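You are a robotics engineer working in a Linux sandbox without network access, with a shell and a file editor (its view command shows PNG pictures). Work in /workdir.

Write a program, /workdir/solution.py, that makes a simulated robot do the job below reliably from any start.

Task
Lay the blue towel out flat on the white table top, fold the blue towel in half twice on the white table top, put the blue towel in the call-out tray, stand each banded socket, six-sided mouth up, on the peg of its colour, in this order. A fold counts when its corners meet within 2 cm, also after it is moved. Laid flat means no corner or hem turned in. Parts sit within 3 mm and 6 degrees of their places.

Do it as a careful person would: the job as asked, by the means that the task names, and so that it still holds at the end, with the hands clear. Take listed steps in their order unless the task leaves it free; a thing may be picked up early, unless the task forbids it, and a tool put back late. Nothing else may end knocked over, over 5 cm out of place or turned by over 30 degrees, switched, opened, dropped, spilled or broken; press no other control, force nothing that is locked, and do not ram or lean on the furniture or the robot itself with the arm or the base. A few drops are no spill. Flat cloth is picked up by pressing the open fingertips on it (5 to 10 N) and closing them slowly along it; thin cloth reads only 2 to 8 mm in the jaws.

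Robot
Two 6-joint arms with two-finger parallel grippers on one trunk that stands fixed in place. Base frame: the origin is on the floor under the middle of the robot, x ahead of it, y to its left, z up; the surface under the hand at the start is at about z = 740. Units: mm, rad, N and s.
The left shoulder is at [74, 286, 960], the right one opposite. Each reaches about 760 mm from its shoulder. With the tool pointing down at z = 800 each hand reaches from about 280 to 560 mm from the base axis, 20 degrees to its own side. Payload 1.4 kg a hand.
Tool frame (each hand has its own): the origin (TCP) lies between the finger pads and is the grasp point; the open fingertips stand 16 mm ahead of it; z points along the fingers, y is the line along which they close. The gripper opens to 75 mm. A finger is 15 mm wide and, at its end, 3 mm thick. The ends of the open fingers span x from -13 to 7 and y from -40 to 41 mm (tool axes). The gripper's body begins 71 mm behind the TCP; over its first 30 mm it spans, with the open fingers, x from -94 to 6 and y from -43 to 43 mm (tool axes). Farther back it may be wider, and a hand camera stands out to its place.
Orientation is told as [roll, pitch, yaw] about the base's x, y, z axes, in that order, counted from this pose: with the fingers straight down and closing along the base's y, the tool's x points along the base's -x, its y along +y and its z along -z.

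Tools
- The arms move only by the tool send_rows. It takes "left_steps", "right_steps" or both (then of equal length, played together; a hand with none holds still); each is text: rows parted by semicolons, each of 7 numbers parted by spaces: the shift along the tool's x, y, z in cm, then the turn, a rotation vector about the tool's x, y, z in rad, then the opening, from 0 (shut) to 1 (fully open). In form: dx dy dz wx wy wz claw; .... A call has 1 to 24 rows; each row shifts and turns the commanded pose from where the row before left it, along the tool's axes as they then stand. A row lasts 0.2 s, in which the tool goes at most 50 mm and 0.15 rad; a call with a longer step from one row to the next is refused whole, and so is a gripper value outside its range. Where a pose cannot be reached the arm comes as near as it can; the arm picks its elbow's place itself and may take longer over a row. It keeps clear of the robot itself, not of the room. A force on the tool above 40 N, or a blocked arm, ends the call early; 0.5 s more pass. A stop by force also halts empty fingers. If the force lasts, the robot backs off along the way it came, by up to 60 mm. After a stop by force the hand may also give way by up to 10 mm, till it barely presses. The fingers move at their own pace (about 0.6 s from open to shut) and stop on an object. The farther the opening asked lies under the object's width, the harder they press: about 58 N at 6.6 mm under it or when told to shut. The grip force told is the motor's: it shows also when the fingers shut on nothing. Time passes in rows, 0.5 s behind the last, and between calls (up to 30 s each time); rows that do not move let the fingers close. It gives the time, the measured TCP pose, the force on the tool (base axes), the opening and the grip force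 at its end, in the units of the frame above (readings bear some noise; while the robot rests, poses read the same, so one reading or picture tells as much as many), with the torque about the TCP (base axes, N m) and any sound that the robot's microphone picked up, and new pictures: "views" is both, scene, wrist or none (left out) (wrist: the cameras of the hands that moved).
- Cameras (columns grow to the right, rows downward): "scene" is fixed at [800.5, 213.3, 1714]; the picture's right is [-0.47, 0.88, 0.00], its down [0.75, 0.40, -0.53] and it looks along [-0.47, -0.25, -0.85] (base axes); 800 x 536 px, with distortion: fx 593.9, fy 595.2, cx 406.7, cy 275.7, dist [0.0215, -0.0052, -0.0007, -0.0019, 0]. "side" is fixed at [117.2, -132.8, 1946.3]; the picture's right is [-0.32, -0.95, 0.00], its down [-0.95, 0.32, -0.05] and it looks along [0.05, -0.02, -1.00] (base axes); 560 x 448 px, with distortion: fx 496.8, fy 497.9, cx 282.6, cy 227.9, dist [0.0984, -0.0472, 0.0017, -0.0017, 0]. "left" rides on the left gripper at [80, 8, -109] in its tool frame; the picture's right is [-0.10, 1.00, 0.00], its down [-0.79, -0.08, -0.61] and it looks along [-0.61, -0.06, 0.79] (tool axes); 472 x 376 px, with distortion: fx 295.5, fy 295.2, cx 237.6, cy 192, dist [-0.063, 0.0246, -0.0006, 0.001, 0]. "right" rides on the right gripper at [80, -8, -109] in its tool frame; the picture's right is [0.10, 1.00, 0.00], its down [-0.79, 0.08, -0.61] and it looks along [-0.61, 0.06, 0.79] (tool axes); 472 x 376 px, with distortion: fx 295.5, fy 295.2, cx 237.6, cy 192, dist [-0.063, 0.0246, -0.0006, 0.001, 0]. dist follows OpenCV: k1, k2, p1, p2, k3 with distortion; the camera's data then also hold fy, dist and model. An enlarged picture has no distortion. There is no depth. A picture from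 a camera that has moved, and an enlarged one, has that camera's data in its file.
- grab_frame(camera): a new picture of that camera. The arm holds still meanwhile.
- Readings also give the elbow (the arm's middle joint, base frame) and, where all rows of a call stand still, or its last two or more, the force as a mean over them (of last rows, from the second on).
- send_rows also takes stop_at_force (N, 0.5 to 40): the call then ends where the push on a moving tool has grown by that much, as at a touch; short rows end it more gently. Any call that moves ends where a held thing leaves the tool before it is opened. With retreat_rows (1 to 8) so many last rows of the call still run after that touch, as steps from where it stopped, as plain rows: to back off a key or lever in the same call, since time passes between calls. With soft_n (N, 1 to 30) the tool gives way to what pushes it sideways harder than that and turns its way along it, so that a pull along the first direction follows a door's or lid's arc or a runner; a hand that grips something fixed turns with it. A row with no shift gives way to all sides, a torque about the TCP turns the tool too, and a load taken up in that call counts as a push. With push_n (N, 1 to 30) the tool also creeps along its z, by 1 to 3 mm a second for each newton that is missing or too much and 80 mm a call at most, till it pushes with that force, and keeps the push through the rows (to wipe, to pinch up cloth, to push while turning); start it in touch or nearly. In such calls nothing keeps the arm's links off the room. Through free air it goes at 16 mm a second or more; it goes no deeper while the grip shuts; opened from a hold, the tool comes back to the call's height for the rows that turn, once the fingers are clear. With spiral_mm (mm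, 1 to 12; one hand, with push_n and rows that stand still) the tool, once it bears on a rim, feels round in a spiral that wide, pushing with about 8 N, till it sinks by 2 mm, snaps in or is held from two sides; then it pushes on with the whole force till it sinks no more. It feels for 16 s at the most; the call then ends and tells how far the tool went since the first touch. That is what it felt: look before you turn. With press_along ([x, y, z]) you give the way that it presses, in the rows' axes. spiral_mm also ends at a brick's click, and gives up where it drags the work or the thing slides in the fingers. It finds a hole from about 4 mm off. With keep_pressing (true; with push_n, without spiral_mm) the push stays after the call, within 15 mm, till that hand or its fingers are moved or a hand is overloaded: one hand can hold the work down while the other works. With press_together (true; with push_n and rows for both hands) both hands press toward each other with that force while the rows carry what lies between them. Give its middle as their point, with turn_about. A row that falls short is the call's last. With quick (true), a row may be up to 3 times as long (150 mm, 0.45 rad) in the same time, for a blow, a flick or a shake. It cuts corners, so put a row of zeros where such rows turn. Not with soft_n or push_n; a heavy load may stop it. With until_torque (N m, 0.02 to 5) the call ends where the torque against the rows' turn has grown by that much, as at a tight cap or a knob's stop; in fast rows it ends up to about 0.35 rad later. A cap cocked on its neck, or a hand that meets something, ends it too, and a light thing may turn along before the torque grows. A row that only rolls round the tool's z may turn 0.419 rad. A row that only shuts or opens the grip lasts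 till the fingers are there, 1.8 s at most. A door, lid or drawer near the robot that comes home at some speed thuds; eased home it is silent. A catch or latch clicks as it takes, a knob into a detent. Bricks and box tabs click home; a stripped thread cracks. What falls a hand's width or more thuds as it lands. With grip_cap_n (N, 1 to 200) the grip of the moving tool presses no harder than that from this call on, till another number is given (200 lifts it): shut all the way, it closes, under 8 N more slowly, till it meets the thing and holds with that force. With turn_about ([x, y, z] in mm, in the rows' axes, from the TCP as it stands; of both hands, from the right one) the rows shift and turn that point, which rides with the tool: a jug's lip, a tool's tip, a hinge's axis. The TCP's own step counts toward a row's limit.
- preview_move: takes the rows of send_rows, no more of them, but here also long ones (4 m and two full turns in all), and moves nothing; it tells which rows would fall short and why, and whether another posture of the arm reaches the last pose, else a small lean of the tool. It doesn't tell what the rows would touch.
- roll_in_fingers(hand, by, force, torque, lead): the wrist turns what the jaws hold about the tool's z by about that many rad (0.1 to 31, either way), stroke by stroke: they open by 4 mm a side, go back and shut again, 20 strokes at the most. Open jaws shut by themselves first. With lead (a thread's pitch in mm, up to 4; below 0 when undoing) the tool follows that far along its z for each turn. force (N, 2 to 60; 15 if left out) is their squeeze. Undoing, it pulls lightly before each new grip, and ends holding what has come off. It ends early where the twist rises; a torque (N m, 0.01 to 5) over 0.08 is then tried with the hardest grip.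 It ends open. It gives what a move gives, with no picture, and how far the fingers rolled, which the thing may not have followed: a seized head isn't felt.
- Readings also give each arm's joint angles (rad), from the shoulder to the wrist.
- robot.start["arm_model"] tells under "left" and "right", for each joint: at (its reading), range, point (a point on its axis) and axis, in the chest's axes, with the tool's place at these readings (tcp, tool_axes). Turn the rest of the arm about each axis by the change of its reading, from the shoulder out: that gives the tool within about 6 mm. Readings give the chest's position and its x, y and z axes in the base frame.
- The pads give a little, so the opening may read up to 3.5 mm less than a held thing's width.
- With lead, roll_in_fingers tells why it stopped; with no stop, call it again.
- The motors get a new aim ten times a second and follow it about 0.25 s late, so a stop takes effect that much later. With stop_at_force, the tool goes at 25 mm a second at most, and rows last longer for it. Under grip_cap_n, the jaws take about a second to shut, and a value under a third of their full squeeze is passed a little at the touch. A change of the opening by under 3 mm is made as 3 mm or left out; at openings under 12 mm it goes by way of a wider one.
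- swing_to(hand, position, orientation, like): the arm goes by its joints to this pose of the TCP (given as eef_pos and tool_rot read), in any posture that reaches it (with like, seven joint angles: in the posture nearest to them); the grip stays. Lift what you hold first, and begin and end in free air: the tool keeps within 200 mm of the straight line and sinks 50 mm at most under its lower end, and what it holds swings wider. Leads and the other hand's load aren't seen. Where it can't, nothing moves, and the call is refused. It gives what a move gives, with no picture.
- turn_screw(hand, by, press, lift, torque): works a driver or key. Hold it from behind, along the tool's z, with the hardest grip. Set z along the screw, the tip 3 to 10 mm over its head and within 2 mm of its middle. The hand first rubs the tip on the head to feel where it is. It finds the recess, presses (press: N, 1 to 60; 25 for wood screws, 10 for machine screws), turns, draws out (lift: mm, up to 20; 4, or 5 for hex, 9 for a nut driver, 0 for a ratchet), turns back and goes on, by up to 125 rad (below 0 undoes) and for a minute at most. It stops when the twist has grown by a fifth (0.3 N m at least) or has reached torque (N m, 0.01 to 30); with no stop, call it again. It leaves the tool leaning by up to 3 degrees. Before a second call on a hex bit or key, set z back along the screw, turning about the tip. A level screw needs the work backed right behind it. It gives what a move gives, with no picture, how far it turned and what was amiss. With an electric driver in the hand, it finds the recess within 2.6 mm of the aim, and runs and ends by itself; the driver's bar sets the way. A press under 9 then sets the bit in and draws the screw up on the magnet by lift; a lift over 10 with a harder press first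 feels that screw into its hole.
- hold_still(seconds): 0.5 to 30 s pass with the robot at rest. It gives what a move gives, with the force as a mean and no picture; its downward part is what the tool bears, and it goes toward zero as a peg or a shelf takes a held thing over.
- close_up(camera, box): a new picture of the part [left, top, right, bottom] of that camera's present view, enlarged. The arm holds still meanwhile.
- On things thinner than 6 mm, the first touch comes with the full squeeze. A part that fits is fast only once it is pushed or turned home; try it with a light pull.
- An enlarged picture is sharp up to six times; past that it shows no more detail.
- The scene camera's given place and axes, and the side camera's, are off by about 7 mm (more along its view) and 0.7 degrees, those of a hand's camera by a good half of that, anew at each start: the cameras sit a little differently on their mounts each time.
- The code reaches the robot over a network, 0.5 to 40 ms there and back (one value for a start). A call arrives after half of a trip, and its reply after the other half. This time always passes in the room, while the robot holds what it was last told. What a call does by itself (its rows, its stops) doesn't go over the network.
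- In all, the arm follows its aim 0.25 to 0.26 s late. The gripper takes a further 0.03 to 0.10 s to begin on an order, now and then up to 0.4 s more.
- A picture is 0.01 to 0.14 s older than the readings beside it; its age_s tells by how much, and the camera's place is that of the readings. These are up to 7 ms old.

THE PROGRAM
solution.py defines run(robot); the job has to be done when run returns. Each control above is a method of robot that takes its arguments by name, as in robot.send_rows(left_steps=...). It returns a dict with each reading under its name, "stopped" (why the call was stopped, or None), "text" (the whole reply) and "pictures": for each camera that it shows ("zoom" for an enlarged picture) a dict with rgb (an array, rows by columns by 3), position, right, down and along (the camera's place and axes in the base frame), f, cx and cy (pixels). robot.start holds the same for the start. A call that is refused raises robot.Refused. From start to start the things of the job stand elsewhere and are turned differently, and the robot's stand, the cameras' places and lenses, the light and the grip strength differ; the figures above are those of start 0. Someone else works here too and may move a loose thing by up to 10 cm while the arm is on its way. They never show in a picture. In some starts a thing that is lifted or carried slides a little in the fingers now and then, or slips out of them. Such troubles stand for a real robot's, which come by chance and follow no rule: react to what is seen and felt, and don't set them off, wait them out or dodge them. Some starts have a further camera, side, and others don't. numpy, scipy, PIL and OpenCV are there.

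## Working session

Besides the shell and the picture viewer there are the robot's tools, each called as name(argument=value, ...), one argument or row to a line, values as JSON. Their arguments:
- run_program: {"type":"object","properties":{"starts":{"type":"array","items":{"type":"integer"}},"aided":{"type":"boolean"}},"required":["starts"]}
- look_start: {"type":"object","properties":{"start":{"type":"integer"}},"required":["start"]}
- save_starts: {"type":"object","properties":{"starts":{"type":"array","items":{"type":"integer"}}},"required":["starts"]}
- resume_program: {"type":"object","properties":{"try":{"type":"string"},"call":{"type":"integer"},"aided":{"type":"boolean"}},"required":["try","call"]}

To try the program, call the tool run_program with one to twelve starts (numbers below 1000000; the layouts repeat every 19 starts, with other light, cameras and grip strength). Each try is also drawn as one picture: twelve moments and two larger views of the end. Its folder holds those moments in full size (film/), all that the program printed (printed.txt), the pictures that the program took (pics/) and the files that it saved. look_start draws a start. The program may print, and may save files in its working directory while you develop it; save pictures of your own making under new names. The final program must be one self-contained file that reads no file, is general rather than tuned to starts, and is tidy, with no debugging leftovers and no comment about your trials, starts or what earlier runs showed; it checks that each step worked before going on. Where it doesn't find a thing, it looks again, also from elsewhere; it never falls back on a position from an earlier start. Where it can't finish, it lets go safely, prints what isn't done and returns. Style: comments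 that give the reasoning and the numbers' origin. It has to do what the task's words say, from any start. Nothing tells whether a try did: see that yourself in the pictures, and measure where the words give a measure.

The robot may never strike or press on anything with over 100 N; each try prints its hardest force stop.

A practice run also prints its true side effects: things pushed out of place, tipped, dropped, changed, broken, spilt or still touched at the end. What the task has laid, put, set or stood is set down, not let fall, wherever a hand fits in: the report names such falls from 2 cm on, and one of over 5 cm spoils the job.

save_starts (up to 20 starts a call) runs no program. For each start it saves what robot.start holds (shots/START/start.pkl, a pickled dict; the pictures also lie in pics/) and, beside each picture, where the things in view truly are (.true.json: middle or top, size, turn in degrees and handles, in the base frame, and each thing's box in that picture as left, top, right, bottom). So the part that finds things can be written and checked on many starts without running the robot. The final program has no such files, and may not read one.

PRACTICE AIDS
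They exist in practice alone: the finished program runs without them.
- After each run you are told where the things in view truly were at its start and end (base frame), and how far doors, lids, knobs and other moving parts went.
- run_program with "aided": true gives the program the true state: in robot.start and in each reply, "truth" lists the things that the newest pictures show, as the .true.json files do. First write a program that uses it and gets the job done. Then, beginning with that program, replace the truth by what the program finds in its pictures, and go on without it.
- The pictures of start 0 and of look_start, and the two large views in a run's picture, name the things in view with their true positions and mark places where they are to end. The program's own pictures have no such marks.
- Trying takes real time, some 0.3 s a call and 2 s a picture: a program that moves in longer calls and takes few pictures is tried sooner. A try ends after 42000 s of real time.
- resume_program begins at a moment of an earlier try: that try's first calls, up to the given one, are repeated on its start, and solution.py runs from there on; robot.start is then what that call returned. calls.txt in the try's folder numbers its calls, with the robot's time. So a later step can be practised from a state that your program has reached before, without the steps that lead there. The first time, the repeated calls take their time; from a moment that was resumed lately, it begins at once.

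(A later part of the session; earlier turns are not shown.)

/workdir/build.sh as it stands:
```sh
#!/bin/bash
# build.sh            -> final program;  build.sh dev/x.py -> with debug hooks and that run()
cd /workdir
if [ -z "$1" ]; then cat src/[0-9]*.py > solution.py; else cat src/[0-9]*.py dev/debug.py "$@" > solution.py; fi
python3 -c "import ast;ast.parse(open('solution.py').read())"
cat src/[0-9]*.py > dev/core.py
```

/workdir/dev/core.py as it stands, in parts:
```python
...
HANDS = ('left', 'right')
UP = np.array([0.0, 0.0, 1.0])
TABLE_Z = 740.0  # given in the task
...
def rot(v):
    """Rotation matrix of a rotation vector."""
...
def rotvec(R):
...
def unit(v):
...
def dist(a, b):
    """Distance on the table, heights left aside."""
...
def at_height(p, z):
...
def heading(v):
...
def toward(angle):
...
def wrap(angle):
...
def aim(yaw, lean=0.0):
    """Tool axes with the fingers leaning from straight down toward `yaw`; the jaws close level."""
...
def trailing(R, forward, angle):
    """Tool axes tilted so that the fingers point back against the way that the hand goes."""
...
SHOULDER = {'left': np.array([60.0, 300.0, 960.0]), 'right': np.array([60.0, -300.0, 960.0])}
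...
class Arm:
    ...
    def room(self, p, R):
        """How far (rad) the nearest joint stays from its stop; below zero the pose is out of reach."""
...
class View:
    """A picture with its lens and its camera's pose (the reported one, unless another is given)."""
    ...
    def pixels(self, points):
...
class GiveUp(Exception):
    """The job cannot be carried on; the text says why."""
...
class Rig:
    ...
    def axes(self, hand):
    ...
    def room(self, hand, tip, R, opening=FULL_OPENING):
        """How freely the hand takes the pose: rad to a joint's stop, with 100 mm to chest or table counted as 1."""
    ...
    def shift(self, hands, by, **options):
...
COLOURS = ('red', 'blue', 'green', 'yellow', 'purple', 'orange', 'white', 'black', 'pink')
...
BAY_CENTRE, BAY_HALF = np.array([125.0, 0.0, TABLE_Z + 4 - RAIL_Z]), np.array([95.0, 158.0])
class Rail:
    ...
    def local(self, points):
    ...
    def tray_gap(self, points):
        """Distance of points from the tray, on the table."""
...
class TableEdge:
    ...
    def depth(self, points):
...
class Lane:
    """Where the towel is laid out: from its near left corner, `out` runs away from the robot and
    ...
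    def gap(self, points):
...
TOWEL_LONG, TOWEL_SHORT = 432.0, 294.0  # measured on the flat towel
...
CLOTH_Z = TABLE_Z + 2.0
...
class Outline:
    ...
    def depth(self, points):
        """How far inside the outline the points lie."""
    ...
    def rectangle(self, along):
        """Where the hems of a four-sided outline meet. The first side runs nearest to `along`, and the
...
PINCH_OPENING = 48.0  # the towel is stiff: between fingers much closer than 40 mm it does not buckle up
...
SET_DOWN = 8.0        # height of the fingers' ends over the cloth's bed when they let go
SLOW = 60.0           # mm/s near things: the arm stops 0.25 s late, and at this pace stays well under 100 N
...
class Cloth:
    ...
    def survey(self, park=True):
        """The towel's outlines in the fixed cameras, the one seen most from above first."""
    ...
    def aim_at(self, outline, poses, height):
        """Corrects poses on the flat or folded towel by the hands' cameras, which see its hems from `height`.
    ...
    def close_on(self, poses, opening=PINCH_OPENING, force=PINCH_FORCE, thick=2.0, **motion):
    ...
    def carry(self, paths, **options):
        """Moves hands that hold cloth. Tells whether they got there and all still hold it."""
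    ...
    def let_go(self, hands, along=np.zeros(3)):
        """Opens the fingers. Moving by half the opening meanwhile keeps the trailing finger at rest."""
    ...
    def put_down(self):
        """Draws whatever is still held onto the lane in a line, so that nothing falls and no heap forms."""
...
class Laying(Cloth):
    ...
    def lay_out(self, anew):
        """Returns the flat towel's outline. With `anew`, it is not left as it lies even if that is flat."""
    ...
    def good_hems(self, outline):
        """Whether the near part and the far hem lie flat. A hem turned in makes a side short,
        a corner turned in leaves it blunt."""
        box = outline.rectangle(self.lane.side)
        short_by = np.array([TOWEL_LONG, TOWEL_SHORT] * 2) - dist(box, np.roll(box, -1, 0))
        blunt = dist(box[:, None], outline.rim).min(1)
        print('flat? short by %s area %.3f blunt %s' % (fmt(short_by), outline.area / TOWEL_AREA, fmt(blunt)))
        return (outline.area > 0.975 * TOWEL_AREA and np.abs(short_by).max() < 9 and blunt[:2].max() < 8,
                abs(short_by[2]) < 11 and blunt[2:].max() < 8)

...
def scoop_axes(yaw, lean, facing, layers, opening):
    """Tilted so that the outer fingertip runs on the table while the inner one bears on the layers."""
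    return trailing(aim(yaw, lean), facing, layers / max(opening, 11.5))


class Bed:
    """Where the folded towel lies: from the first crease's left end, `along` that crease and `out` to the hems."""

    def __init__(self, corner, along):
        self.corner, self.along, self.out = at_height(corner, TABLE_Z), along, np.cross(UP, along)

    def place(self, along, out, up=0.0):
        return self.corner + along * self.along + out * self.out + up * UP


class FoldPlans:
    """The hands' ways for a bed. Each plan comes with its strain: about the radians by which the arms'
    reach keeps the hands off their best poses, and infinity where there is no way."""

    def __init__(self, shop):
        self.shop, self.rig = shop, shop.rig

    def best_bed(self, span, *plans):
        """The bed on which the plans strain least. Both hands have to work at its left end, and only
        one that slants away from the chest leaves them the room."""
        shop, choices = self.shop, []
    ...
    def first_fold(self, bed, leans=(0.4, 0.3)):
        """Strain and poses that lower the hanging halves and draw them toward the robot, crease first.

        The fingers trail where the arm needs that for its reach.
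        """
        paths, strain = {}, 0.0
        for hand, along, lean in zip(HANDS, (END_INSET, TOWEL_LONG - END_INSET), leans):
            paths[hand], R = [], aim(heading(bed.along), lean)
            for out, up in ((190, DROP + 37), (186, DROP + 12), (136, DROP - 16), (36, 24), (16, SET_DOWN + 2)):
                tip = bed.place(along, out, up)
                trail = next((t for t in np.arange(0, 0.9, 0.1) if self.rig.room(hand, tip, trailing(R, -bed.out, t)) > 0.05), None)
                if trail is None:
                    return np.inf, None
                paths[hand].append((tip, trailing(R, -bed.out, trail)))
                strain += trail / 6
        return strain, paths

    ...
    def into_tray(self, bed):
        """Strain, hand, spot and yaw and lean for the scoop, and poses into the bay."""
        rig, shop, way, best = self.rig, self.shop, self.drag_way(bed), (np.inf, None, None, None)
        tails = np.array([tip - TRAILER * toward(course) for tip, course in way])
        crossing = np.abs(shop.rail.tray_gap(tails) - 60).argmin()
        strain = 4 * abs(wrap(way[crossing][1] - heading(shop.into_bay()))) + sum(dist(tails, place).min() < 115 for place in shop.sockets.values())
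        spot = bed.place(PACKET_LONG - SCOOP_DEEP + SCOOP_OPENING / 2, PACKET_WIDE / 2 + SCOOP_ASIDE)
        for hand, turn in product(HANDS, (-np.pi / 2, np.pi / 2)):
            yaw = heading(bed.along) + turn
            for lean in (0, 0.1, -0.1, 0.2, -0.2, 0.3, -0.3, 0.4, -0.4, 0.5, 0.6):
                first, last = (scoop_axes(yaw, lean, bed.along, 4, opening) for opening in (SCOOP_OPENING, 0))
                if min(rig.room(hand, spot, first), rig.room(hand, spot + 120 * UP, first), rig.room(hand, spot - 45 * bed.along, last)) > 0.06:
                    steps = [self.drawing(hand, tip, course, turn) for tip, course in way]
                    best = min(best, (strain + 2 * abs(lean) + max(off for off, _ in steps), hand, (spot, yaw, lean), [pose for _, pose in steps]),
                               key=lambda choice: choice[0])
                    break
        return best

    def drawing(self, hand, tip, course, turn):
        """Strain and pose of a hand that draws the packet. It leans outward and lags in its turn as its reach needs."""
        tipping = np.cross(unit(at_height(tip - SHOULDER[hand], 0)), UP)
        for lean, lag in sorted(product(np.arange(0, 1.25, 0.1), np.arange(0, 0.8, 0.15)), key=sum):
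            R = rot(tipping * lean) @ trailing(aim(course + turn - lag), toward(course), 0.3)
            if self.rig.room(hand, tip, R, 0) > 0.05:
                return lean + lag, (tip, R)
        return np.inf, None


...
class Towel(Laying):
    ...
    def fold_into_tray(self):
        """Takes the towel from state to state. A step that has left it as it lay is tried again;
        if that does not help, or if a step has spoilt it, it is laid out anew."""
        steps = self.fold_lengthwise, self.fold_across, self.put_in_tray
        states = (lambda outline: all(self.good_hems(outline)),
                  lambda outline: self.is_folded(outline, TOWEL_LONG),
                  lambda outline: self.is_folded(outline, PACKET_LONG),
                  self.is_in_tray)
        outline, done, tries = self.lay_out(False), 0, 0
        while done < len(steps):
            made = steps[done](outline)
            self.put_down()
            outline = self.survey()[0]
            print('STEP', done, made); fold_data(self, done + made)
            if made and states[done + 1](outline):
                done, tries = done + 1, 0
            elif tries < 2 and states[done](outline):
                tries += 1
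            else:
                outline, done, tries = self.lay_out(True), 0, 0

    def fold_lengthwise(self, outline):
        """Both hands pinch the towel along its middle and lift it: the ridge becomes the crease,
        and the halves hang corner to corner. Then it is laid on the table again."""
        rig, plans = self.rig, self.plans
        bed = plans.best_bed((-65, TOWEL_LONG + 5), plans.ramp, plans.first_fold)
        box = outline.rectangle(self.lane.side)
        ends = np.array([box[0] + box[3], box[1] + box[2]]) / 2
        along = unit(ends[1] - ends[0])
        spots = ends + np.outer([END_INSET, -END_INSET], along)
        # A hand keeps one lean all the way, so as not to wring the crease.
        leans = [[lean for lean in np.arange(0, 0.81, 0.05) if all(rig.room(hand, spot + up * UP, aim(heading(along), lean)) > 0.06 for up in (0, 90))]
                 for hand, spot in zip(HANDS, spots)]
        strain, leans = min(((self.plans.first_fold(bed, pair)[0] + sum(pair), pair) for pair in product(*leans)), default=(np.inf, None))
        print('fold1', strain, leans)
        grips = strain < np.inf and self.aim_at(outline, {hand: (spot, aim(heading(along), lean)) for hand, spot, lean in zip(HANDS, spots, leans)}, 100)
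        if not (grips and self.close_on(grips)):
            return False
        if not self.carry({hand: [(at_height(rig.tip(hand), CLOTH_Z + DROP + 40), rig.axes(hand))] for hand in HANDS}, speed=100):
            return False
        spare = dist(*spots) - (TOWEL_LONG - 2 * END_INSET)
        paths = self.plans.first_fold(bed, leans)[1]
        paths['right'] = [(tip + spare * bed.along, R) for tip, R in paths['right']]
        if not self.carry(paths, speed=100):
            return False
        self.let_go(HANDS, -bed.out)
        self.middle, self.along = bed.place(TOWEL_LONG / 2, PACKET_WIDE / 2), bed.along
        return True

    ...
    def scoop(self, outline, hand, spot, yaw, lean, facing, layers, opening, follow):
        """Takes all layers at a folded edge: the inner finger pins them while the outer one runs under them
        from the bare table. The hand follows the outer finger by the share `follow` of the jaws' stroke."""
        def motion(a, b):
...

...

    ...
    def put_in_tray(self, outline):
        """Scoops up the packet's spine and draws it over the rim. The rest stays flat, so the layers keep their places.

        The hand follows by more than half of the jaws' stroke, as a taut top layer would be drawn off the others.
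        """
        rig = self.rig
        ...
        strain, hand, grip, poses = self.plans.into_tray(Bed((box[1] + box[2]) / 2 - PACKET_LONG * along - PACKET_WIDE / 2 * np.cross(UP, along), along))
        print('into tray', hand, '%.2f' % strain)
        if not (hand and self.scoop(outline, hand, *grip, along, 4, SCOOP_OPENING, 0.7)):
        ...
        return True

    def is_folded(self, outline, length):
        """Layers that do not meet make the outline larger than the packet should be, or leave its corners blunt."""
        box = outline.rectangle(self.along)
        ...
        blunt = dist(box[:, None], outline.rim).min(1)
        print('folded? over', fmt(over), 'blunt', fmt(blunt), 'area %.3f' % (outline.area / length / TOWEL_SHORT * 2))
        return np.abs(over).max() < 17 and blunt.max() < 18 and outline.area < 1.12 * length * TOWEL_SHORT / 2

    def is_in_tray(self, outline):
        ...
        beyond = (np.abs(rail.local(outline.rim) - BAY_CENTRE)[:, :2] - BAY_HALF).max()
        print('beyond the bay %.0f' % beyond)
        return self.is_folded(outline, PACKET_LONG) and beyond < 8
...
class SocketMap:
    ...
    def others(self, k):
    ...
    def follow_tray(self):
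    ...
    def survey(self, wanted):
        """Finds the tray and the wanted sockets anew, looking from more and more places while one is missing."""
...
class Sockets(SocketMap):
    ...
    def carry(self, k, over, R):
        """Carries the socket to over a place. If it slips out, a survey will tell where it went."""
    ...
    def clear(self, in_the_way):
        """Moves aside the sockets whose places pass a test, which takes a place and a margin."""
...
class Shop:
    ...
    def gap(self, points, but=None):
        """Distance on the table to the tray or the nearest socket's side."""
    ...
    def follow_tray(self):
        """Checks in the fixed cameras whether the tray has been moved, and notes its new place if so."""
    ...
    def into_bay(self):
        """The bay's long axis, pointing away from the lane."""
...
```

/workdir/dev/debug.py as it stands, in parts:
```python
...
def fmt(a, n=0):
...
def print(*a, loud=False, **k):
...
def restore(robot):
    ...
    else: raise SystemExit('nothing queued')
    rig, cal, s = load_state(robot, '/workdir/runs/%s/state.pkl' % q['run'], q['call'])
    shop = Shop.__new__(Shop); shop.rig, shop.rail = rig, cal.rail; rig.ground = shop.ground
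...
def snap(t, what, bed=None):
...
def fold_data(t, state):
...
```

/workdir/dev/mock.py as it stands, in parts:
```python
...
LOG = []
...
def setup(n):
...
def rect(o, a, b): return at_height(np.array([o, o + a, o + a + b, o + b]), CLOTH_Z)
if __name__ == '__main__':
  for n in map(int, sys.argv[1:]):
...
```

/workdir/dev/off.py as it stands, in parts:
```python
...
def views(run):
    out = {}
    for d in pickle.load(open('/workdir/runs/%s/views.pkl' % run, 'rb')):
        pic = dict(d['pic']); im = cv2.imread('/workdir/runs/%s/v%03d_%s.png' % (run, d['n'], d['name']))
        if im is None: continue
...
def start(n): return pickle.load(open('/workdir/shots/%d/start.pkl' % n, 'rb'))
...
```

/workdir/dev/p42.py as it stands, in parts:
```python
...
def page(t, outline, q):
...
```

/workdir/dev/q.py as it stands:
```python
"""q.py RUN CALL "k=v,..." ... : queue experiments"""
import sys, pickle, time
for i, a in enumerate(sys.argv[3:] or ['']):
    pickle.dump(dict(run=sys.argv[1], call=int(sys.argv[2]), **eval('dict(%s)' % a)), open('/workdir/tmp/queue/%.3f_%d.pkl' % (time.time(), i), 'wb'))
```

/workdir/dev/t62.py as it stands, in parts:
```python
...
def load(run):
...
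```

```bash
cd /workdir && cat > src/64_fold.py <<'EOF'


# ----------------------------------------------------------------------------------------------
# Planning the folds and the way into the tray
# ----------------------------------------------------------------------------------------------

PACKET_LONG, PACKET_WIDE = TOWEL_LONG / 2, TOWEL_SHORT / 2
END_INSET = 22.0  # from the short hems to the pinches of the first fold
DROP = (TOWEL_SHORT - PINCH_OPENING) / 2  # how far the halves hang under these pinches
CREASE_GRIP, CREASE_OPENING = (25.0, 7.5), 45.0  # for the second fold: from the short hem and from the first crease
# The second fold's half circle: degrees, height, tilt, and what is added to the radius. It starts slack, so that the
# cloth buckles and is not dragged. It ends high, as the whole weight of the upper half would draw the lower one along.
PAGE_TURN = ((20, 60, 0.0, -8), (35, 60, 0.2, -8), (50, 50, 0.4, -8), *((angle, 45, 0.4, 0) for angle in range(65, 141, 15)),
             (155, 55, 0.4, 0), (168, 55, 0.4, 2), (172, 35, 0.4, 6), (175, 13, 0.4, 10))
SPINE_OPENING, SPINE_DEEP = 55.0, 35.0
SPINE_ASIDE = 35.0  # from the spine's middle toward the open side, so that the pull runs to the corners
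TRAILER = 110.0  # from the grip on the spine to the middle of what drags on the table
LEANS = (0, 0.1, -0.1, 0.2, -0.2, 0.3, -0.3, 0.4, -0.4, 0.5, 0.6)


def scoop_axes(yaw, lean, facing, layers, opening):
    """Tilted so that the outer fingertip runs on the table while the inner one bears on the layers."""
    return trailing(aim(yaw, lean), facing, layers / max(opening, 11.5))


class Bed:
    """Where the folded towel lies: from the first crease's left end, `along` that crease and `out` to the hems."""

    def __init__(self, corner, along, length=TOWEL_LONG):
        self.corner, self.along, self.out, self.length = at_height(corner, TABLE_Z), along, np.cross(UP, along), length

    def place(self, along, out, up=0.0):
        return self.corner + along * self.along + out * self.out + up * UP


class FoldPlans:
    """The hands' ways for a bed. Each plan comes with its strain: about the radians by which the arms'
    reach keeps the hands off their best poses, and infinity where there is no way."""

    def __init__(self, shop):
        self.shop, self.rig = shop, shop.rig

    def best_bed(self):
        """The bed on which all three steps strain least. Swinging the hanging towel round would shift its halves."""
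        shop, choices = self.shop, []
        for out, side, turn in product(range(40, 130, 20), range(-160, 50, 20), (-0.15, 0, 0.15)):
            bed = Bed(shop.lane.place(out, side), rot(turn * UP) @ shop.lane.side)
            corner = np.array([toward(angle) for angle in np.radians(np.arange(30, 151, 10))]) * np.hypot(PACKET_LONG + 10, PACKET_WIDE)
            swept = np.array([bed.place(along, out) for along in np.linspace(-10, TOWEL_LONG + 10, 9) for out in (-5, 60, 120, 190)]
                             + [bed.place(PACKET_LONG + along, out) for along, out, _ in corner])
            if shop.gap(swept).min() > 15 and shop.edge.depth(swept).min() > 10:
                choices.append((self.first_fold(bed)[0] + abs(turn) + abs(side) / 1000, bed))
        best = (np.inf, None)
        for strain, bed in sorted(choices, key=lambda choice: choice[0]):
            strain += self.page_turn(bed)[0] if strain < best[0] else 0
            strain += self.into_tray(Bed(bed.place(PACKET_LONG, 0), bed.along))[0] if strain < best[0] else 0
            best = min(best, (strain, bed), key=lambda choice: choice[0])
        if best[1] is None:
            raise GiveUp('there is no place on the table where the hands can fold the towel')
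        print('bed', '%.2f' % best[0], fmt(best[1].corner), '%.0f' % np.degrees(heading(best[1].along)))
        return best[1]

    def first_fold(self, bed, leans=(0.4, 0.2)):
        """Strain and poses that lower the hanging halves and draw them toward the robot, crease first.

        The fingers trail where the arm needs that for its reach.
        """
        paths, strain = {}, 0.0
        for hand, along, lean in zip(HANDS, (END_INSET, TOWEL_LONG - END_INSET), leans):
            paths[hand], R = [], aim(heading(bed.along), lean)
            for out, up in ((190, DROP + 37), (186, DROP + 12), (136, DROP - 16), (36, 24), (16, SET_DOWN + 2)):
                tip = bed.place(along, out, up)
                trail = next((t for t in np.arange(0, 0.9, 0.1) if self.rig.room(hand, tip, trailing(R, -bed.out, t)) > 0.05), None)
                if trail is None:
                    return np.inf, None
                paths[hand].append((tip, trailing(R, -bed.out, trail)))
                strain += trail / 6
        return strain, paths

    @staticmethod
    def half_circle(bed, lean):
        """Poses that lead the crease's left end round its middle to the right end. The fingers lean only at the start."""
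        poses = []
        for angle, up, tilt, more in PAGE_TURN:
            spoke = rot(-np.radians(angle) * UP) @ -bed.along
            tip = bed.place(bed.length / 2, 0, up) + (bed.length / 2 - CREASE_GRIP[0] + more) * spoke
            poses.append((tip, trailing(aim(heading(spoke), lean * max(1 - angle / 140, 0)), np.cross(spoke, UP), tilt)))
        return poses

    def page_turn(self, bed):
        """Strain, and the right hand's lean at the crease's left end."""
        for lean in LEANS:
            scoop = [(bed.place(*CREASE_GRIP, up), scoop_axes(heading(-bed.along), lean, -bed.out, 3, CREASE_OPENING)) for up in (0, 100)]
            if all(self.rig.room('right', *pose) > 0.08 for pose in scoop + self.half_circle(bed, lean)):
                return 2 * abs(lean), lean
        return np.inf, None

    def drag_way(self, packet):
        """The fingers' way with the spine, from the packet's left end over the tray's near rim into the bay.

        The packet follows like a trailer. Lists the fingers' place and the packet's heading.
        """
        forward, step = self.shop.into_bay(), 10.0
        wall = at_height(self.shop.rail.place(BAY_CENTRE) - BAY_HALF[1] * forward + 28 * np.cross(forward, UP), TABLE_Z)
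        tip, course = packet.place(SPINE_DEEP + 15, PACKET_WIDE / 2 + SPINE_ASIDE), heading(-packet.along)
        tail, way, last = tip + TRAILER * packet.along, [], PACKET_LONG - SPINE_DEEP + 22
        while (tip - wall) @ forward < last and len(way) < 150:
            ahead = wall + ((tip - wall) @ forward + 70) * forward
            course += np.clip(wrap(heading(ahead - tip) - course), -step / 80, step / 80)
            tip = tip + step * toward(course)
            tail = tip - TRAILER * unit(tip - tail)
            # The rim is 28 mm high, and the spine droops beside the fingers.
            up = np.interp((tip - wall) @ forward, [-110, -45, 20, 90, last - 20, last], [28, 48, 56, 52, 42, 26])
            way.append((tip + up * UP, heading(tip - tail)))
        return way[::-1][::4][::-1]

    def into_tray(self, packet):
        """Strain, hand, spot and yaw and lean for the scoop, and poses into the bay."""
        rig, shop, way, best = self.rig, self.shop, self.drag_way(packet), (np.inf, None, None, None)
        tails = np.array([tip - TRAILER * toward(course) for tip, course in way])
        crossing = np.abs(shop.rail.tray_gap(tails) - 60).argmin()
        strain = 2 * abs(wrap(way[crossing][1] - heading(shop.into_bay()))) + sum(dist(tails, place).min() < 115 for place in shop.sockets.values())
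        spot, facing = packet.place(SPINE_DEEP - SPINE_OPENING / 2, PACKET_WIDE / 2 + SPINE_ASIDE), -packet.along
        for hand, turn in product(HANDS, (-np.pi / 2, np.pi / 2)):
            yaw = heading(facing) + turn
            for lean in LEANS:
                first, last = (scoop_axes(yaw, lean, facing, 4, opening) for opening in (SPINE_OPENING, 0))
                if min(rig.room(hand, spot, first), rig.room(hand, spot + 120 * UP, first), rig.room(hand, spot - 45 * facing, last)) > 0.06:
                    steps = [self.drawing(hand, tip, course, turn) for tip, course in way]
                    best = min(best, (strain + 2 * abs(lean) + max(off for off, _ in steps), hand, (spot, yaw, lean), [pose for _, pose in steps]),
                               key=lambda choice: choice[0])
                    break
        return best

    def drawing(self, hand, tip, course, turn):
        """Strain and pose of a hand that draws the packet. It leans outward and lags in its turn as its reach needs."""
        tipping = np.cross(unit(at_height(tip - SHOULDER[hand], 0)), UP)
        for lean, lag in sorted(product(np.arange(0, 1.25, 0.1), np.arange(-0.6, 0.61, 0.15)), key=lambda off: np.abs(off).sum()):
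            R = rot(tipping * lean) @ trailing(aim(course + turn + lag), toward(course), 0.3)
            if self.rig.room(hand, tip, R, 0) > 0.05:
                return lean + abs(lag), (tip, R)
        return np.inf, None


# ----------------------------------------------------------------------------------------------
# Folding the towel and putting it in the tray
# ----------------------------------------------------------------------------------------------

class Towel(Laying):
    def __init__(self, shop):
        super().__init__(shop)
        self.plans = FoldPlans(shop)
        self.along = shop.lane.side  # the way that the towel's long hems run

    def fold_into_tray(self):
        """Takes the towel from state to state. A step that has left it as it lay is tried again;
        if that does not help, or if a step has spoilt it, it is laid out anew."""
        steps = self.fold_lengthwise, self.fold_across, self.put_in_tray
        states = (lambda outline: all(self.good_hems(outline)),
                  lambda outline: self.is_folded(outline, TOWEL_LONG),
                  lambda outline: self.is_folded(outline, PACKET_LONG),
                  self.is_in_tray)
        outline, done, tries = self.lay_out(False), 0, 0
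        while done < len(steps):
            made = steps[done](outline)
            self.put_down()
            outline = self.survey()[0]
            print('STEP', done, made); fold_data(self, done + made)
            if made and states[done + 1](outline):
                done, tries = done + 1, 0
            elif tries < 2 and states[done](outline):
                tries += 1
            else:
                outline, done, tries = self.lay_out(True), 0, 0

    def fold_lengthwise(self, outline):
        """Both hands pinch the towel along its middle and lift it: the ridge becomes the crease,
        and the halves hang corner to corner. Then it is laid on the table again."""
        rig, bed = self.rig, self.plans.best_bed()
        box = outline.rectangle(self.lane.side)
        ends = np.array([box[0] + box[3], box[1] + box[2]]) / 2
        along = unit(ends[1] - ends[0])
        spots = ends + np.outer([END_INSET, -END_INSET], along)
        # A hand keeps one lean all the way, so as not to wring the crease.
        leans = [[lean for lean in np.arange(0, 0.81, 0.05) if all(rig.room(hand, spot + up * UP, aim(heading(along), lean)) > 0.06 for up in (0, 90))]
                 for hand, spot in zip(HANDS, spots)]
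        strain, leans = min(((self.plans.first_fold(bed, pair)[0] + sum(pair), pair) for pair in product(*leans)), default=(np.inf, None))
        print('fold1', strain, leans)
        grips = strain < np.inf and self.aim_at(outline, {hand: (spot, aim(heading(along), lean)) for hand, spot, lean in zip(HANDS, spots, leans)}, 100)
        if not (grips and self.close_on(grips)):
            return False
        if not self.carry({hand: [(at_height(rig.tip(hand), CLOTH_Z + DROP + 40), rig.axes(hand))] for hand in HANDS}, speed=100):
            return False
        spare = dist(*spots) - (TOWEL_LONG - 2 * END_INSET)
        paths = self.plans.first_fold(bed, leans)[1]
        paths['right'] = [(tip + spare * bed.along, R) for tip, R in paths['right']]
        if not self.carry(paths, speed=100):
            return False
        self.let_go(HANDS, -bed.out)
        self.middle, self.along = bed.place(TOWEL_LONG / 2, PACKET_WIDE / 2), bed.along
        return True

    def bed_of(self, outline):
        box = outline.rectangle(self.along)
        return Bed(box[0], unit(box[1] + box[2] - box[0] - box[3]), dist(box[0], box[1]))

    def scoop(self, hand, spot, yaw, lean, facing, layers, opening, follow):
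        """Takes all layers at a folded edge: the inner finger pins them while the outer one runs under them
        from the bare table. The hand follows the outer finger by the share `follow` of the jaws' stroke."""
        def motion(a, b):
            before, after = (scoop_axes(yaw, lean, facing, layers, gap) for gap in (a, b))
            return np.r_[follow * (b - a) * facing, rotvec(after @ before.T)]

        return self.close_on({hand: (spot, scoop_axes(yaw, lean, facing, layers, opening))}, opening, 7.5, 2.0 * layers, motion=motion)

    def fold_across(self, outline):
        """The right hand scoops up the crease at the left end, and turns that half over like a page.

        The crease is stiff and leads the rest of the half round with it, so the layers stay as they lie.
        The hand's own camera first finds both of the crease's ends.
        """
        seen = self.bed_of(outline)
        lean, ends = self.plans.page_turn(seen)[1], []
        print('fold2', fmt(seen.corner), '%.0f' % np.degrees(heading(seen.along)), lean, '%.0f' % seen.length)
        if lean is None:
            return False
        for along, R in ((seen.length - CREASE_GRIP[0], trailing(aim(heading(seen.along)), -seen.out, 0.2)),
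                         (CREASE_GRIP[0], scoop_axes(heading(-seen.along), lean, -seen.out, 3, CREASE_OPENING))):
            exact = self.aim_at(outline, {'right': (seen.place(along, CREASE_GRIP[1]), R)}, 120)
            if exact is None:
                return False
            ends.append(exact['right'][0])
        along = unit(ends[0] - ends[1])
        bed = Bed(Bed(ends[1], along).place(*np.negative(CREASE_GRIP)), along, dist(*ends) + 2 * CREASE_GRIP[0])
        if not self.scoop('right', ends[1], heading(-along), lean, -bed.out, 3, CREASE_OPENING, 0.5):
            return False
        snap(self, 'scooped', seen)
        poses = self.plans.half_circle(bed, lean)
        if not (self.carry({'right': poses[:-2]}, speed=80) and self.carry({'right': poses[-2:]}, speed=SLOW)):
            return False
        snap(self, 'turned')
        self.let_go(['right'], -bed.out)
        self.middle, self.along = bed.place(1.5 * PACKET_LONG, PACKET_WIDE / 2), bed.along
        return True

    def put_in_tray(self, outline):
        """Scoops up the packet's spine and draws it over the rim. The rest stays flat, so the layers keep their places.

        The hand follows by more than half of the jaws' stroke, as a taut top layer would be drawn off the others.
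        """
        rig = self.rig
        self.shop.follow_tray()
        packet, forward = self.bed_of(outline), self.shop.into_bay()
        strain, hand, grip, poses = self.plans.into_tray(packet)
        print('into tray', hand, '%.2f' % strain, grip and grip[2])
        if hand is None:
            return False
        spot, yaw, lean = grip
        exact = self.aim_at(outline, {hand: (spot, scoop_axes(yaw, lean, -packet.along, 4, SPINE_OPENING))}, 120)
        if not (exact and self.scoop(hand, exact[hand][0], yaw, lean, -packet.along, 4, SPINE_OPENING, 0.7)):
            return False
        snap(self, 'scooped')
        if not self.carry({hand: poses}, speed=80):
            return False
        snap(self, 'dragged')
        R = rig.axes(hand)
        ahead = 25 * R[:, 1] * np.sign(R[:, 1] @ forward)
        rig.jaws[hand] = 50.0  # the outer finger makes way for the spine to unroll, and must not sink in doing so
        rig.shift(hand, at_height(ahead, abs(ahead[2])), speed=SLOW, rest=2)
        rig.shift(hand, 20 * UP - 50 * R[:, 2], speed=SLOW)
        self.middle, self.along = poses[-1][0] - 70 * forward, -forward
        return True

    def is_folded(self, outline, length):
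        """Layers that do not meet make the outline larger than the packet should be, or leave its corners blunt."""
        box = outline.rectangle(self.along)
        over = dist(box, np.roll(box, -1, 0)) - np.tile([length, TOWEL_SHORT / 2], 2)
        blunt = dist(box[:, None], outline.rim).min(1)
        print('folded? over', fmt(over), 'blunt', fmt(blunt), 'area %.3f' % (outline.area / length / TOWEL_SHORT * 2))
        return np.abs(over).max() < 17 and blunt.max() < 18 and outline.area < 1.12 * length * TOWEL_SHORT / 2

    def is_in_tray(self, outline):
        self.shop.follow_tray()
        rail = self.shop.rail
        beyond = (np.abs(rail.local(outline.rim) - BAY_CENTRE)[:, :2] - BAY_HALF).max()
        print('beyond the bay %.0f' % beyond)
        return self.is_folded(outline, PACKET_LONG) and beyond < 8
EOF
cat dev/p36.py; cat > dev/t61.py <<'EOF'
"""t61.py RUN... : fold planners on the saved state of runs"""
from mock import *
import core
def shop_of(run):
    s = pickle.load(open('/workdir/runs/%s/state.pkl' % run, 'rb'))
    robot, rig, shop = setup(int(run.split('start')[1]) % 19)
    for h in HANDS: rig.arms[h].error, rig.arms[h].mount = s['arms'][h]
    shop.rail = Rail(*s['rail']); vars(shop.edge).update(s['edge']); shop.lane = Lane.__new__(Lane); vars(shop.lane).update(s['lane'])
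    shop.sockets = {COLOURS.index(k) if isinstance(k, str) else k: p for k, p in s['sockets'].items()}; rig.ground = shop.ground
    return shop
if __name__ == '__main__':
  for run in sys.argv[1:]:
    shop = shop_of(run); P = FoldPlans(shop); rig = shop.rig
    t0 = time.time(); LOG.clear()
    try: bed = P.best_bed()
    except GiveUp as e: print(run, e); continue
    pk = Bed(bed.place(PACKET_LONG, 0), bed.along); it = P.into_tray(pk)
    print(run, LOG[-1], '%.0fs' % (time.time() - t0), 'lane', fmt(shop.lane.origin[:2]), '%.0f' % np.degrees(heading(shop.lane.side)), 'f1 %.2f' % P.first_fold(bed)[0], 'page', P.page_turn(bed), 'tray %.2f' % it[0], it[1], it[2][2], 'tilt %.2f' % max(np.arccos(-p[1][2, 2]) for p in it[3]), 'course', fmt(np.degrees([c for _, c in P.drag_way(pk)][::2])))
EOF
./build.sh dev/p36.py && cd dev && ls ../runs | grep 078 | tr '\n' ' ' && python3 t61.py 078_start0 078_start1 078_start2 078_start5 078_start7 078_start10 078_start12 065_start11 065_start16
```

```text
# from a resumed moment: carry on with the job from state Q['done']
@guarded
def run(robot):
    rig, shop, q = restore(robot)
    t = Towel(shop); t.middle = shop.lane.place(100, TOWEL_LONG / 2)
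    steps = t.fold_lengthwise, t.fold_across, t.put_in_tray
    if 'along' in q: t.along = toward(np.radians(q['along']))
    outline = t.survey()[0]
    for done in range(q['done'], q.get('last', 3)):
        made = steps[done](outline)
        t.put_down(); outline = t.survey()[0]
        print('STEP', done, made, loud=True); metrics('state%d' % (done + made), t); snap(t, 'end%d' % done)
        ok = [lambda: t.is_folded(outline, TOWEL_LONG), lambda: t.is_folded(outline, PACKET_LONG), lambda: t.is_in_tray(outline)][done]()
        print('ok', ok, loud=True)
        if not made: break
078_start0 078_start1 078_start10 078_start11 078_start12 078_start16 078_start17 078_start2 078_start3 078_start4 078_start5 078_start7 078_start0 bed 1.51 [315,-134,740] -87 4s lane [195,-140] -87 f1 0.28 page (np.float64(2.220446049250313e-16), np.float64(-1.1102230246251565e-16)) tray 1.23 right -0.20000000000000007 tilt 0.53 course [91,76,76,81,85,88,89]
078_start1 bed 1.58 [315,-160,740] -90 4s lane [195,-140] -90 f1 0.33 page (np.float64(2.220446049250313e-16), np.float64(-1.1102230246251565e-16)) tray 1.22 right -0.20000000000000007 tilt 0.53 course [89,74,72,78,83,86,87,88]
078_start2 bed 0.77 [235,120,740] -81 27s lane [195,0] -90 f1 0.00 page (np.float64(0.19999999999999973), np.float64(0.09999999999999987)) tray 0.30 left -1.1102230246251565e-16 tilt 0.33 course [93,70,65,72,79,84,87,88]
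078_start5 bed 2.41 [275,-210,740] -90 3s lane [195,-250] -90 f1 0.42 page (np.float64(0.20000000000000018), np.float64(-0.10000000000000009)) tray 1.75 right -0.30000000000000004 tilt 0.85 course [88,67,54,49,47,46,45]
078_start7 bed 2.36 [296,-160,740] -87 8s lane [195,-170] -96 f1 0.28 page (np.float64(2.220446049250313e-16), np.float64(-1.1102230246251565e-16)) tray 1.91 right -0.20000000000000007 tilt 0.94 course [92,76,62,54,50,47,46]
078_start10 bed 2.39 [315,-180,740] -90 7s lane [195,-220] -90 f1 0.42 page (np.float64(2.220446049250313e-16), np.float64(-1.1102230246251565e-16)) tray 1.93 right -0.20000000000000007 tilt 0.94 course [88,75,63,54,49,47,45]
078_start12 bed 0.89 [275,160,740] -90 29s lane [195,0] -90 f1 0.00 page (np.float64(0.3999999999999997), np.float64(0.19999999999999984)) tray 0.33 left -1.1102230246251565e-16 tilt 0.33 course [89,71,63,70,78,84,87,89]
065_start11 bed 0.88 [275,160,740] -90 32s lane [195,0] -90 f1 0.00 page (np.float64(0.3999999999999997), np.float64(0.19999999999999984)) tray 0.32 left -1.1102230246251565e-16 tilt 0.33 course [89,71,63,70,78,83,86,88]
065_start16 bed 1.77 [315,-160,740] -90 4s lane [195,-140] -90 f1 0.33 page (np.float64(2.220446049250313e-16), np.float64(-1.1102230246251565e-16)) tray 1.42 right -0.30000000000000004 tilt 0.52 course [89,74,73,79,83,86,88,89]
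```

```bash
cd /workdir/dev && python3 q.py 065_start7 150 "loud=True,done=0" && python3 q.py 065_start11 202 "loud=True,done=0" && python3 q.py 065_start16 157 "loud=True,done=0"
```

```text
(no output)
```

resume_program(
  try="065_start7",
  call=150,
  aided=true,
)

```text
start 7: the program ran to its end; ended at 420 s after 72 calls; force stops 0; side effects: none; picture: runs/103_start7/film.png
truly, at the start (base frame, mm): blue towel middle [397.0, -260.0, 768.0], its own corners [[517.0, -193.0, 741.0], [432.0, -250.0, 741.0], [251.0, -316.0, 741.0], [350.0, -186.0, 741.0]], 20% lying open; white table top top [304.0, -474.0, 740.0], turned 45.0 degrees; call-out tray top [678.0, -70.0, 744.0], turned -135.0 degrees; red banded socket middle [430.0, 8.0, 755.0], turned -157.0 degrees; blue banded socket middle [424.0, -40.0, 755.0], turned -175.0 degrees; green banded socket middle [297.0, -60.0, 755.0], turned 97.0 degrees; yellow banded socket middle [515.0, 65.0, 755.0], turned 95.0 degrees; purple banded socket middle [566.0, 163.0, 755.0], turned -68.0 degrees; orange banded socket middle [576.0, 218.0, 755.0], turned 37.0 degrees; white banded socket middle [487.0, 116.0, 755.0], turned -174.0 degrees; black banded socket middle [262.0, -85.0, 755.0], turned -33.0 degrees; pink banded socket middle [656.0, 210.0, 755.0], turned -67.0 degrees
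truly, at the end (base frame, mm): blue towel middle [685.0, -98.0, 750.0], its own corners [[674.0, -211.0, 745.0], [674.0, -211.0, 752.0], [665.0, -227.0, 771.0], [684.0, -209.0, 773.0]], 26% lying open; white table top top [304.0, -474.0, 740.0], turned 45.0 degrees; call-out tray top [678.0, -70.0, 744.0], turned -135.0 degrees; red banded socket middle [430.0, 8.0, 755.0], turned -157.0 degrees; blue banded socket middle [424.0, -40.0, 755.0], turned -175.0 degrees; green banded socket middle [297.0, -60.0, 755.0], turned 97.0 degrees; yellow banded socket middle [515.0, 65.0, 755.0], turned 95.0 degrees; purple banded socket middle [566.0, 163.0, 755.0], turned -68.0 degrees; orange banded socket middle [576.0, 218.0, 755.0], turned 37.0 degrees; white banded socket middle [487.0, 116.0, 755.0], turned -174.0 degrees; black banded socket middle [262.0, -85.0, 755.0], turned -33.0 degrees; pink banded socket middle [656.0, 210.0, 755.0], turned -67.0 degrees; folded orange t-shirt middle [-190.0, -785.0, 769.0], turned -134.0 degrees; folded orange t-shirt middle [-174.0, -793.0, 749.0], turned -136.0 degrees
EXP {'run': '065_start7', 'call': 150, 'loud': True, 'done': 0}
STEP 0 True
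RES state1 t351 #174 open 0.51 d01 10 d23 6 d03 437 d12 435 d02 443 d13 429
ok True
SNAP scooped 189 [[437,143,1],[428,149,3],[0,159,2],[6,156,1]] r[30,36,27] o2.3 gap 433
SNAP turned 193 [[439,139,1],[432,144,2],[456,156,1],[444,159,6]] r[430,28,13] o2.3 gap 638
STEP 1 True
RES state2 t387 #198 open 0.28 d01 9 d23 13 d03 21 d12 27 d02 24 d13 20
SNAP end1 199 [[451,112,1],[445,118,2],[470,127,1],[458,131,6]]  gap 640
ok False
SNAP scooped 211 [[469,105,1],[463,110,2],[488,120,1],[472,125,6]] r[294,101,25] o10.7 gap 625
SNAP dragged 214 [[34,364,5],[35,364,12],[51,356,31],[31,373,33]] r[-122,402,27] o3.2 gap 592
STEP 2 True
RES state3 t419 #219 open 0.26 d01 7 d23 26 d03 30 d12 26 d02 32 d13 23
SNAP end2 220 [[34,364,5],[34,364,12],[51,356,31],[31,373,33]]  gap 640
ok False
```

```bash
cd /workdir && sed -n '/fold2/,$p' runs/103_start7/log.txt | cut -c1-170 | head -60; cd dev; python3 m.py ../tmp/a.png 4 400 $(ls ../runs/103_start7/v*_scene.png | tail -n 9 | head -n 8)
```

```text
fold2 [319,-138,740] -96 -0.10000000000000009 431
  #176 t354 r6 r [256,-538,868] F[0,0,1] o75.1 g0 
as_seen [8.993,-15.72,0.014,-0.032] 84 0.96
  #179 t360 r24 r [328,-206,863] F[2,1,0] o75.1 g0 
  #180 t362 r5 r [320,-150,861] F[-2,-1,0] o75.1 g0 
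as_seen [2.436,-1.639,0.004,-0.002] 77 1.00
  #183 t364 r3 r [324,-166,785] F[0,0,2] o44.9 g0 
  #184 t365 r3 r [327,-165,758] F[-2,-2,2] o44.9 g0 
  #185 t366 r1 r [328,-166,751] F[0,0,2] o44.9 g0 
  #186 t368 r8 r [327,-166,743] F[0,2,11] o44.9 g0 
  #187 t370 r10 r [350,-176,743] F[-1,0,11] o2.3 g18 
  #188 t371 r2 r [351,-171,767] F[1,2,-1] o2.3 g18 
SNAP scooped 189 [[437,143,1],[428,149,3],[0,159,2],[6,156,1]] r[30,36,27] o2.3 gap 433
  #190 t377 r24 r [495,-395,782] F[8,-4,-1] o2.3 g18 
  #191 t381 r19 r [327,-557,792] F[2,-2,0] o2.3 g17 
  #192 t382 r5 r [302,-568,753] F[0,0,2] o2.3 g18 
SNAP turned 193 [[439,139,1],[432,144,2],[456,156,1],[444,159,6]] r[430,28,13] o2.3 gap 638
  #194 t384 r3 r [284,-566,757] F[3,-2,2] o48.1 g0 
  #195 t385 r3 r [281,-565,802] F[0,-1,-2] o48.4 g0 
  #196 t387 r8 r [52,-563,952] F[0,2,-3] o75.1 g0 
survey at 198 2
     towel [[384,-598,741],[390,-592,742],[397,-618,741],[402,-607,746]] 0.28 top 764.0 apart ['13', '27']
STEP 1 True
RES state2 t387 #198 open 0.28 d01 9 d23 13 d03 21 d12 27 d02 24 d13 20
SNAP end1 199 [[451,112,1],[445,118,2],[470,127,1],[458,131,6]]  gap 640
folded? over [5,14,2,3] blunt [3,18,2,5] area 1.074
ok False
tray scene 0.97 0.73 [0.3,0.2,0.5] -0.001
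tray side 0.94 0.72 [-0.2,-0.1,-0.3] -0.001
into tray right 1.84 -0.20000000000000007
  #202 t392 r13 r [425,-394,867] F[-5,1,0] o75.1 g0 
as_seen [1.891,-7.367,-0.005,0.009] 41 1.00
  #205 t394 r3 r [400,-405,786] F[4,-1,0] o55.1 g0 
  #206 t395 r3 r [399,-405,759] F[-1,0,1] o55.1 g0 
  #207 t396 r1 r [400,-405,753] F[-5,1,2] o55.1 g0 
  #208 t398 r8 r [401,-405,744] F[0,-1,9] o54.8 g0 
  #209 t401 r12 r [385,-436,745] F[2,4,9] o11.0 g52 
  #210 t402 r2 r [389,-441,765] F[3,-1,-2] o10.7 g51 
SNAP scooped 211 [[469,105,1],[463,110,2],[488,120,1],[472,125,6]] r[294,101,25] o10.7 gap 625
  #212 t407 r24 r [593,-201,793] F[8,1,-1] o10.4 g49 
  #213 t411 r15 r [732,-58,767] F[8,3,-1] o3.2 g54 
SNAP dragged 214 [[34,364,5],[35,364,12],[51,356,31],[31,373,33]] r[-122,402,27] o3.2 gap 592
  #215 t412 r4 r [745,-45,782] F[7,2,-2] o50.2 g0 
  #216 t414 r6 r [706,-54,832] F[7,2,-2] o50.2 g0 
  #217 t419 r23 r [49,-551,950] F[1,4,-3] o75.1 g0 
survey at 219 2
     towel [[677,-210,745],[677,-210,752],[668,-226,771],[687,-208,773]] 0.26 top 779.0 apart ['23', '32']
STEP 2 True
RES state3 t419 #219 open 0.26 d01 7 d23 26 d03 30 d12 26 d02 32 d13 23
SNAP end2 220 [[34,364,5],[34,364,12],[51,356,31],[31,373,33]]  gap 640
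tray scene 0.97 0.73 [0.3,0.2,0.5] -0.001
tray side 0.94 0.72 [-0.2,-0.1,-0.4] -0.001
beyond the bay 9
folded? over [8,7,4,1] blunt [4,19,7,6] area 1.050
ok False
```

View /workdir/tmp/a.png

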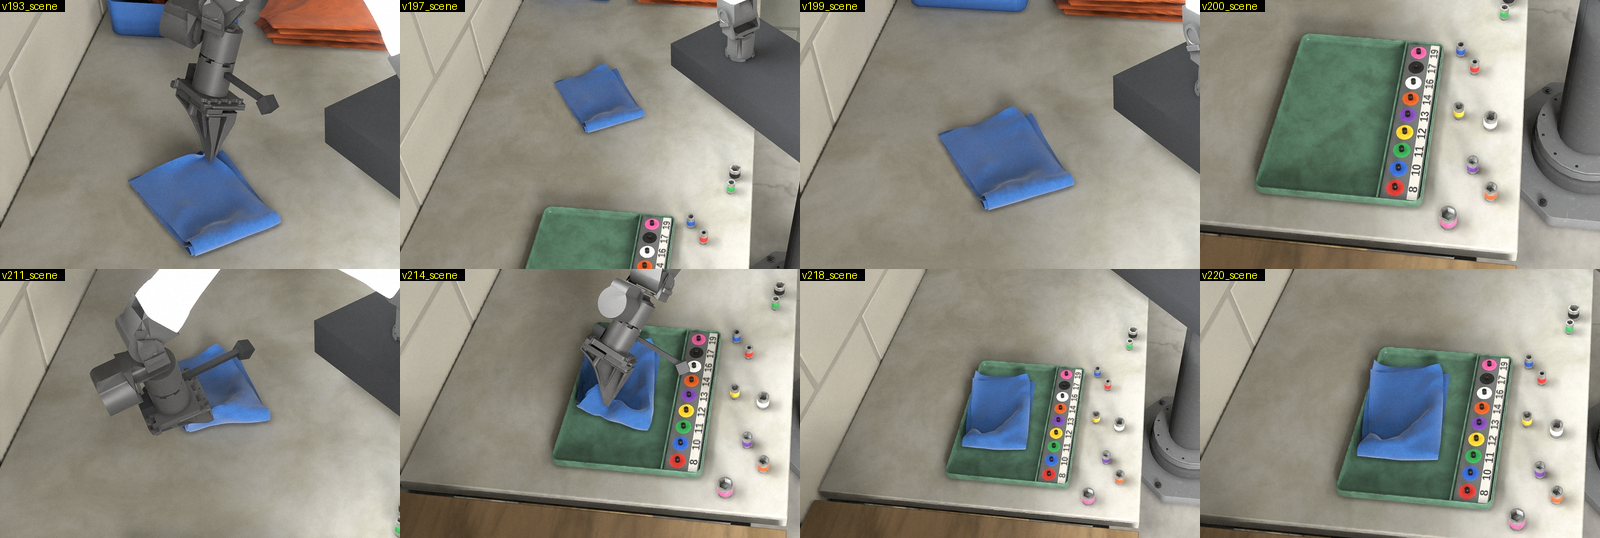

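```bash
cd /workdir/dev && cat off.py | head -30; cat > t62.py <<'EOF'
"""t62.py RUN n... : marks the read tip and true corners in views"""
from off import *
run = sys.argv[1]; V = pickle.load(open('/workdir/runs/%s/views.pkl' % run, 'rb')); out = []
for n in map(int, sys.argv[2:]):
    d = next(v for v in V if v['n'] == n); im = cv2.imread('/workdir/runs/%s/v%03d_%s.png' % (run, n, d['name']))
    v = View(dict(d['pic'], rgb=im[..., ::-1]), d['p'], d['R'])
    hand = min(HANDS, key=lambda h: d['poses'][h][0][2]); tip = d['poses'][hand][0]
    c = v.pixels(at_height(tip, 750)); s = 2 if d['name'] == 'scene' else 1
    im = cv2.resize(im, None, fx=s, fy=s, interpolation=cv2.INTER_CUBIC)
    for p, col in [(tip, (0, 0, 255))] + [(q, (0, 255, 255)) for q in (d['corners'] if d['corners'] is not None else [])]:
        cv2.circle(im, tuple(int(x) for x in (v.pixels(p) + .5) * s), 3, col, -1)
    if s == 2:
        x, y = (c * 2).astype(int); x = np.clip(x - 300, 0, im.shape[1] - 600); y = np.clip(y - 170, 0, im.shape[0] - 450); im = im[y:y + 450, x:x + 600]
    else: im = cv2.resize(im, (600, 450))
    cv2.putText(im, str(n), (5, 20), 0, .6, (0, 255, 255), 2); out.append(im)
while len(out) % 2: out.append(out[0] * 0)
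cv2.imwrite('/workdir/tmp/a.png', np.vstack([np.hstack(out[k:k + 2]) for k in range(0, len(out), 2)]))
EOF
python3 t62.py 103_start7 178 182 189 193
```

```text
import sys, pickle, glob, json
sys.path.insert(0, '/workdir/dev')
from core import *
np.set_printoptions(suppress=True, linewidth=200, precision=1)
def fmt(a, n=0):
    a = np.round(np.asarray(a, float), n)
    return str((a.astype(int) if n == 0 else a).tolist()).replace(' ', '')
def views(run):
    out = {}
    for d in pickle.load(open('/workdir/runs/%s/views.pkl' % run, 'rb')):
        pic = dict(d['pic']); im = cv2.imread('/workdir/runs/%s/v%03d_%s.png' % (run, d['n'], d['name']))
        if im is None: continue
        pic['rgb'] = im[..., ::-1].copy()
        v = View(pic, d['p'], d['R']); v.d = d; v.name = d['name']; v.n = d['n']; out[d['n']] = v
    return out
def start(n): return pickle.load(open('/workdir/shots/%d/start.pkl' % n, 'rb'))
def save(name, rgb): cv2.imwrite('/workdir/tmp/' + name, np.clip(np.nan_to_num(rgb), 0, 255).astype(np.uint8)[..., ::-1])
```

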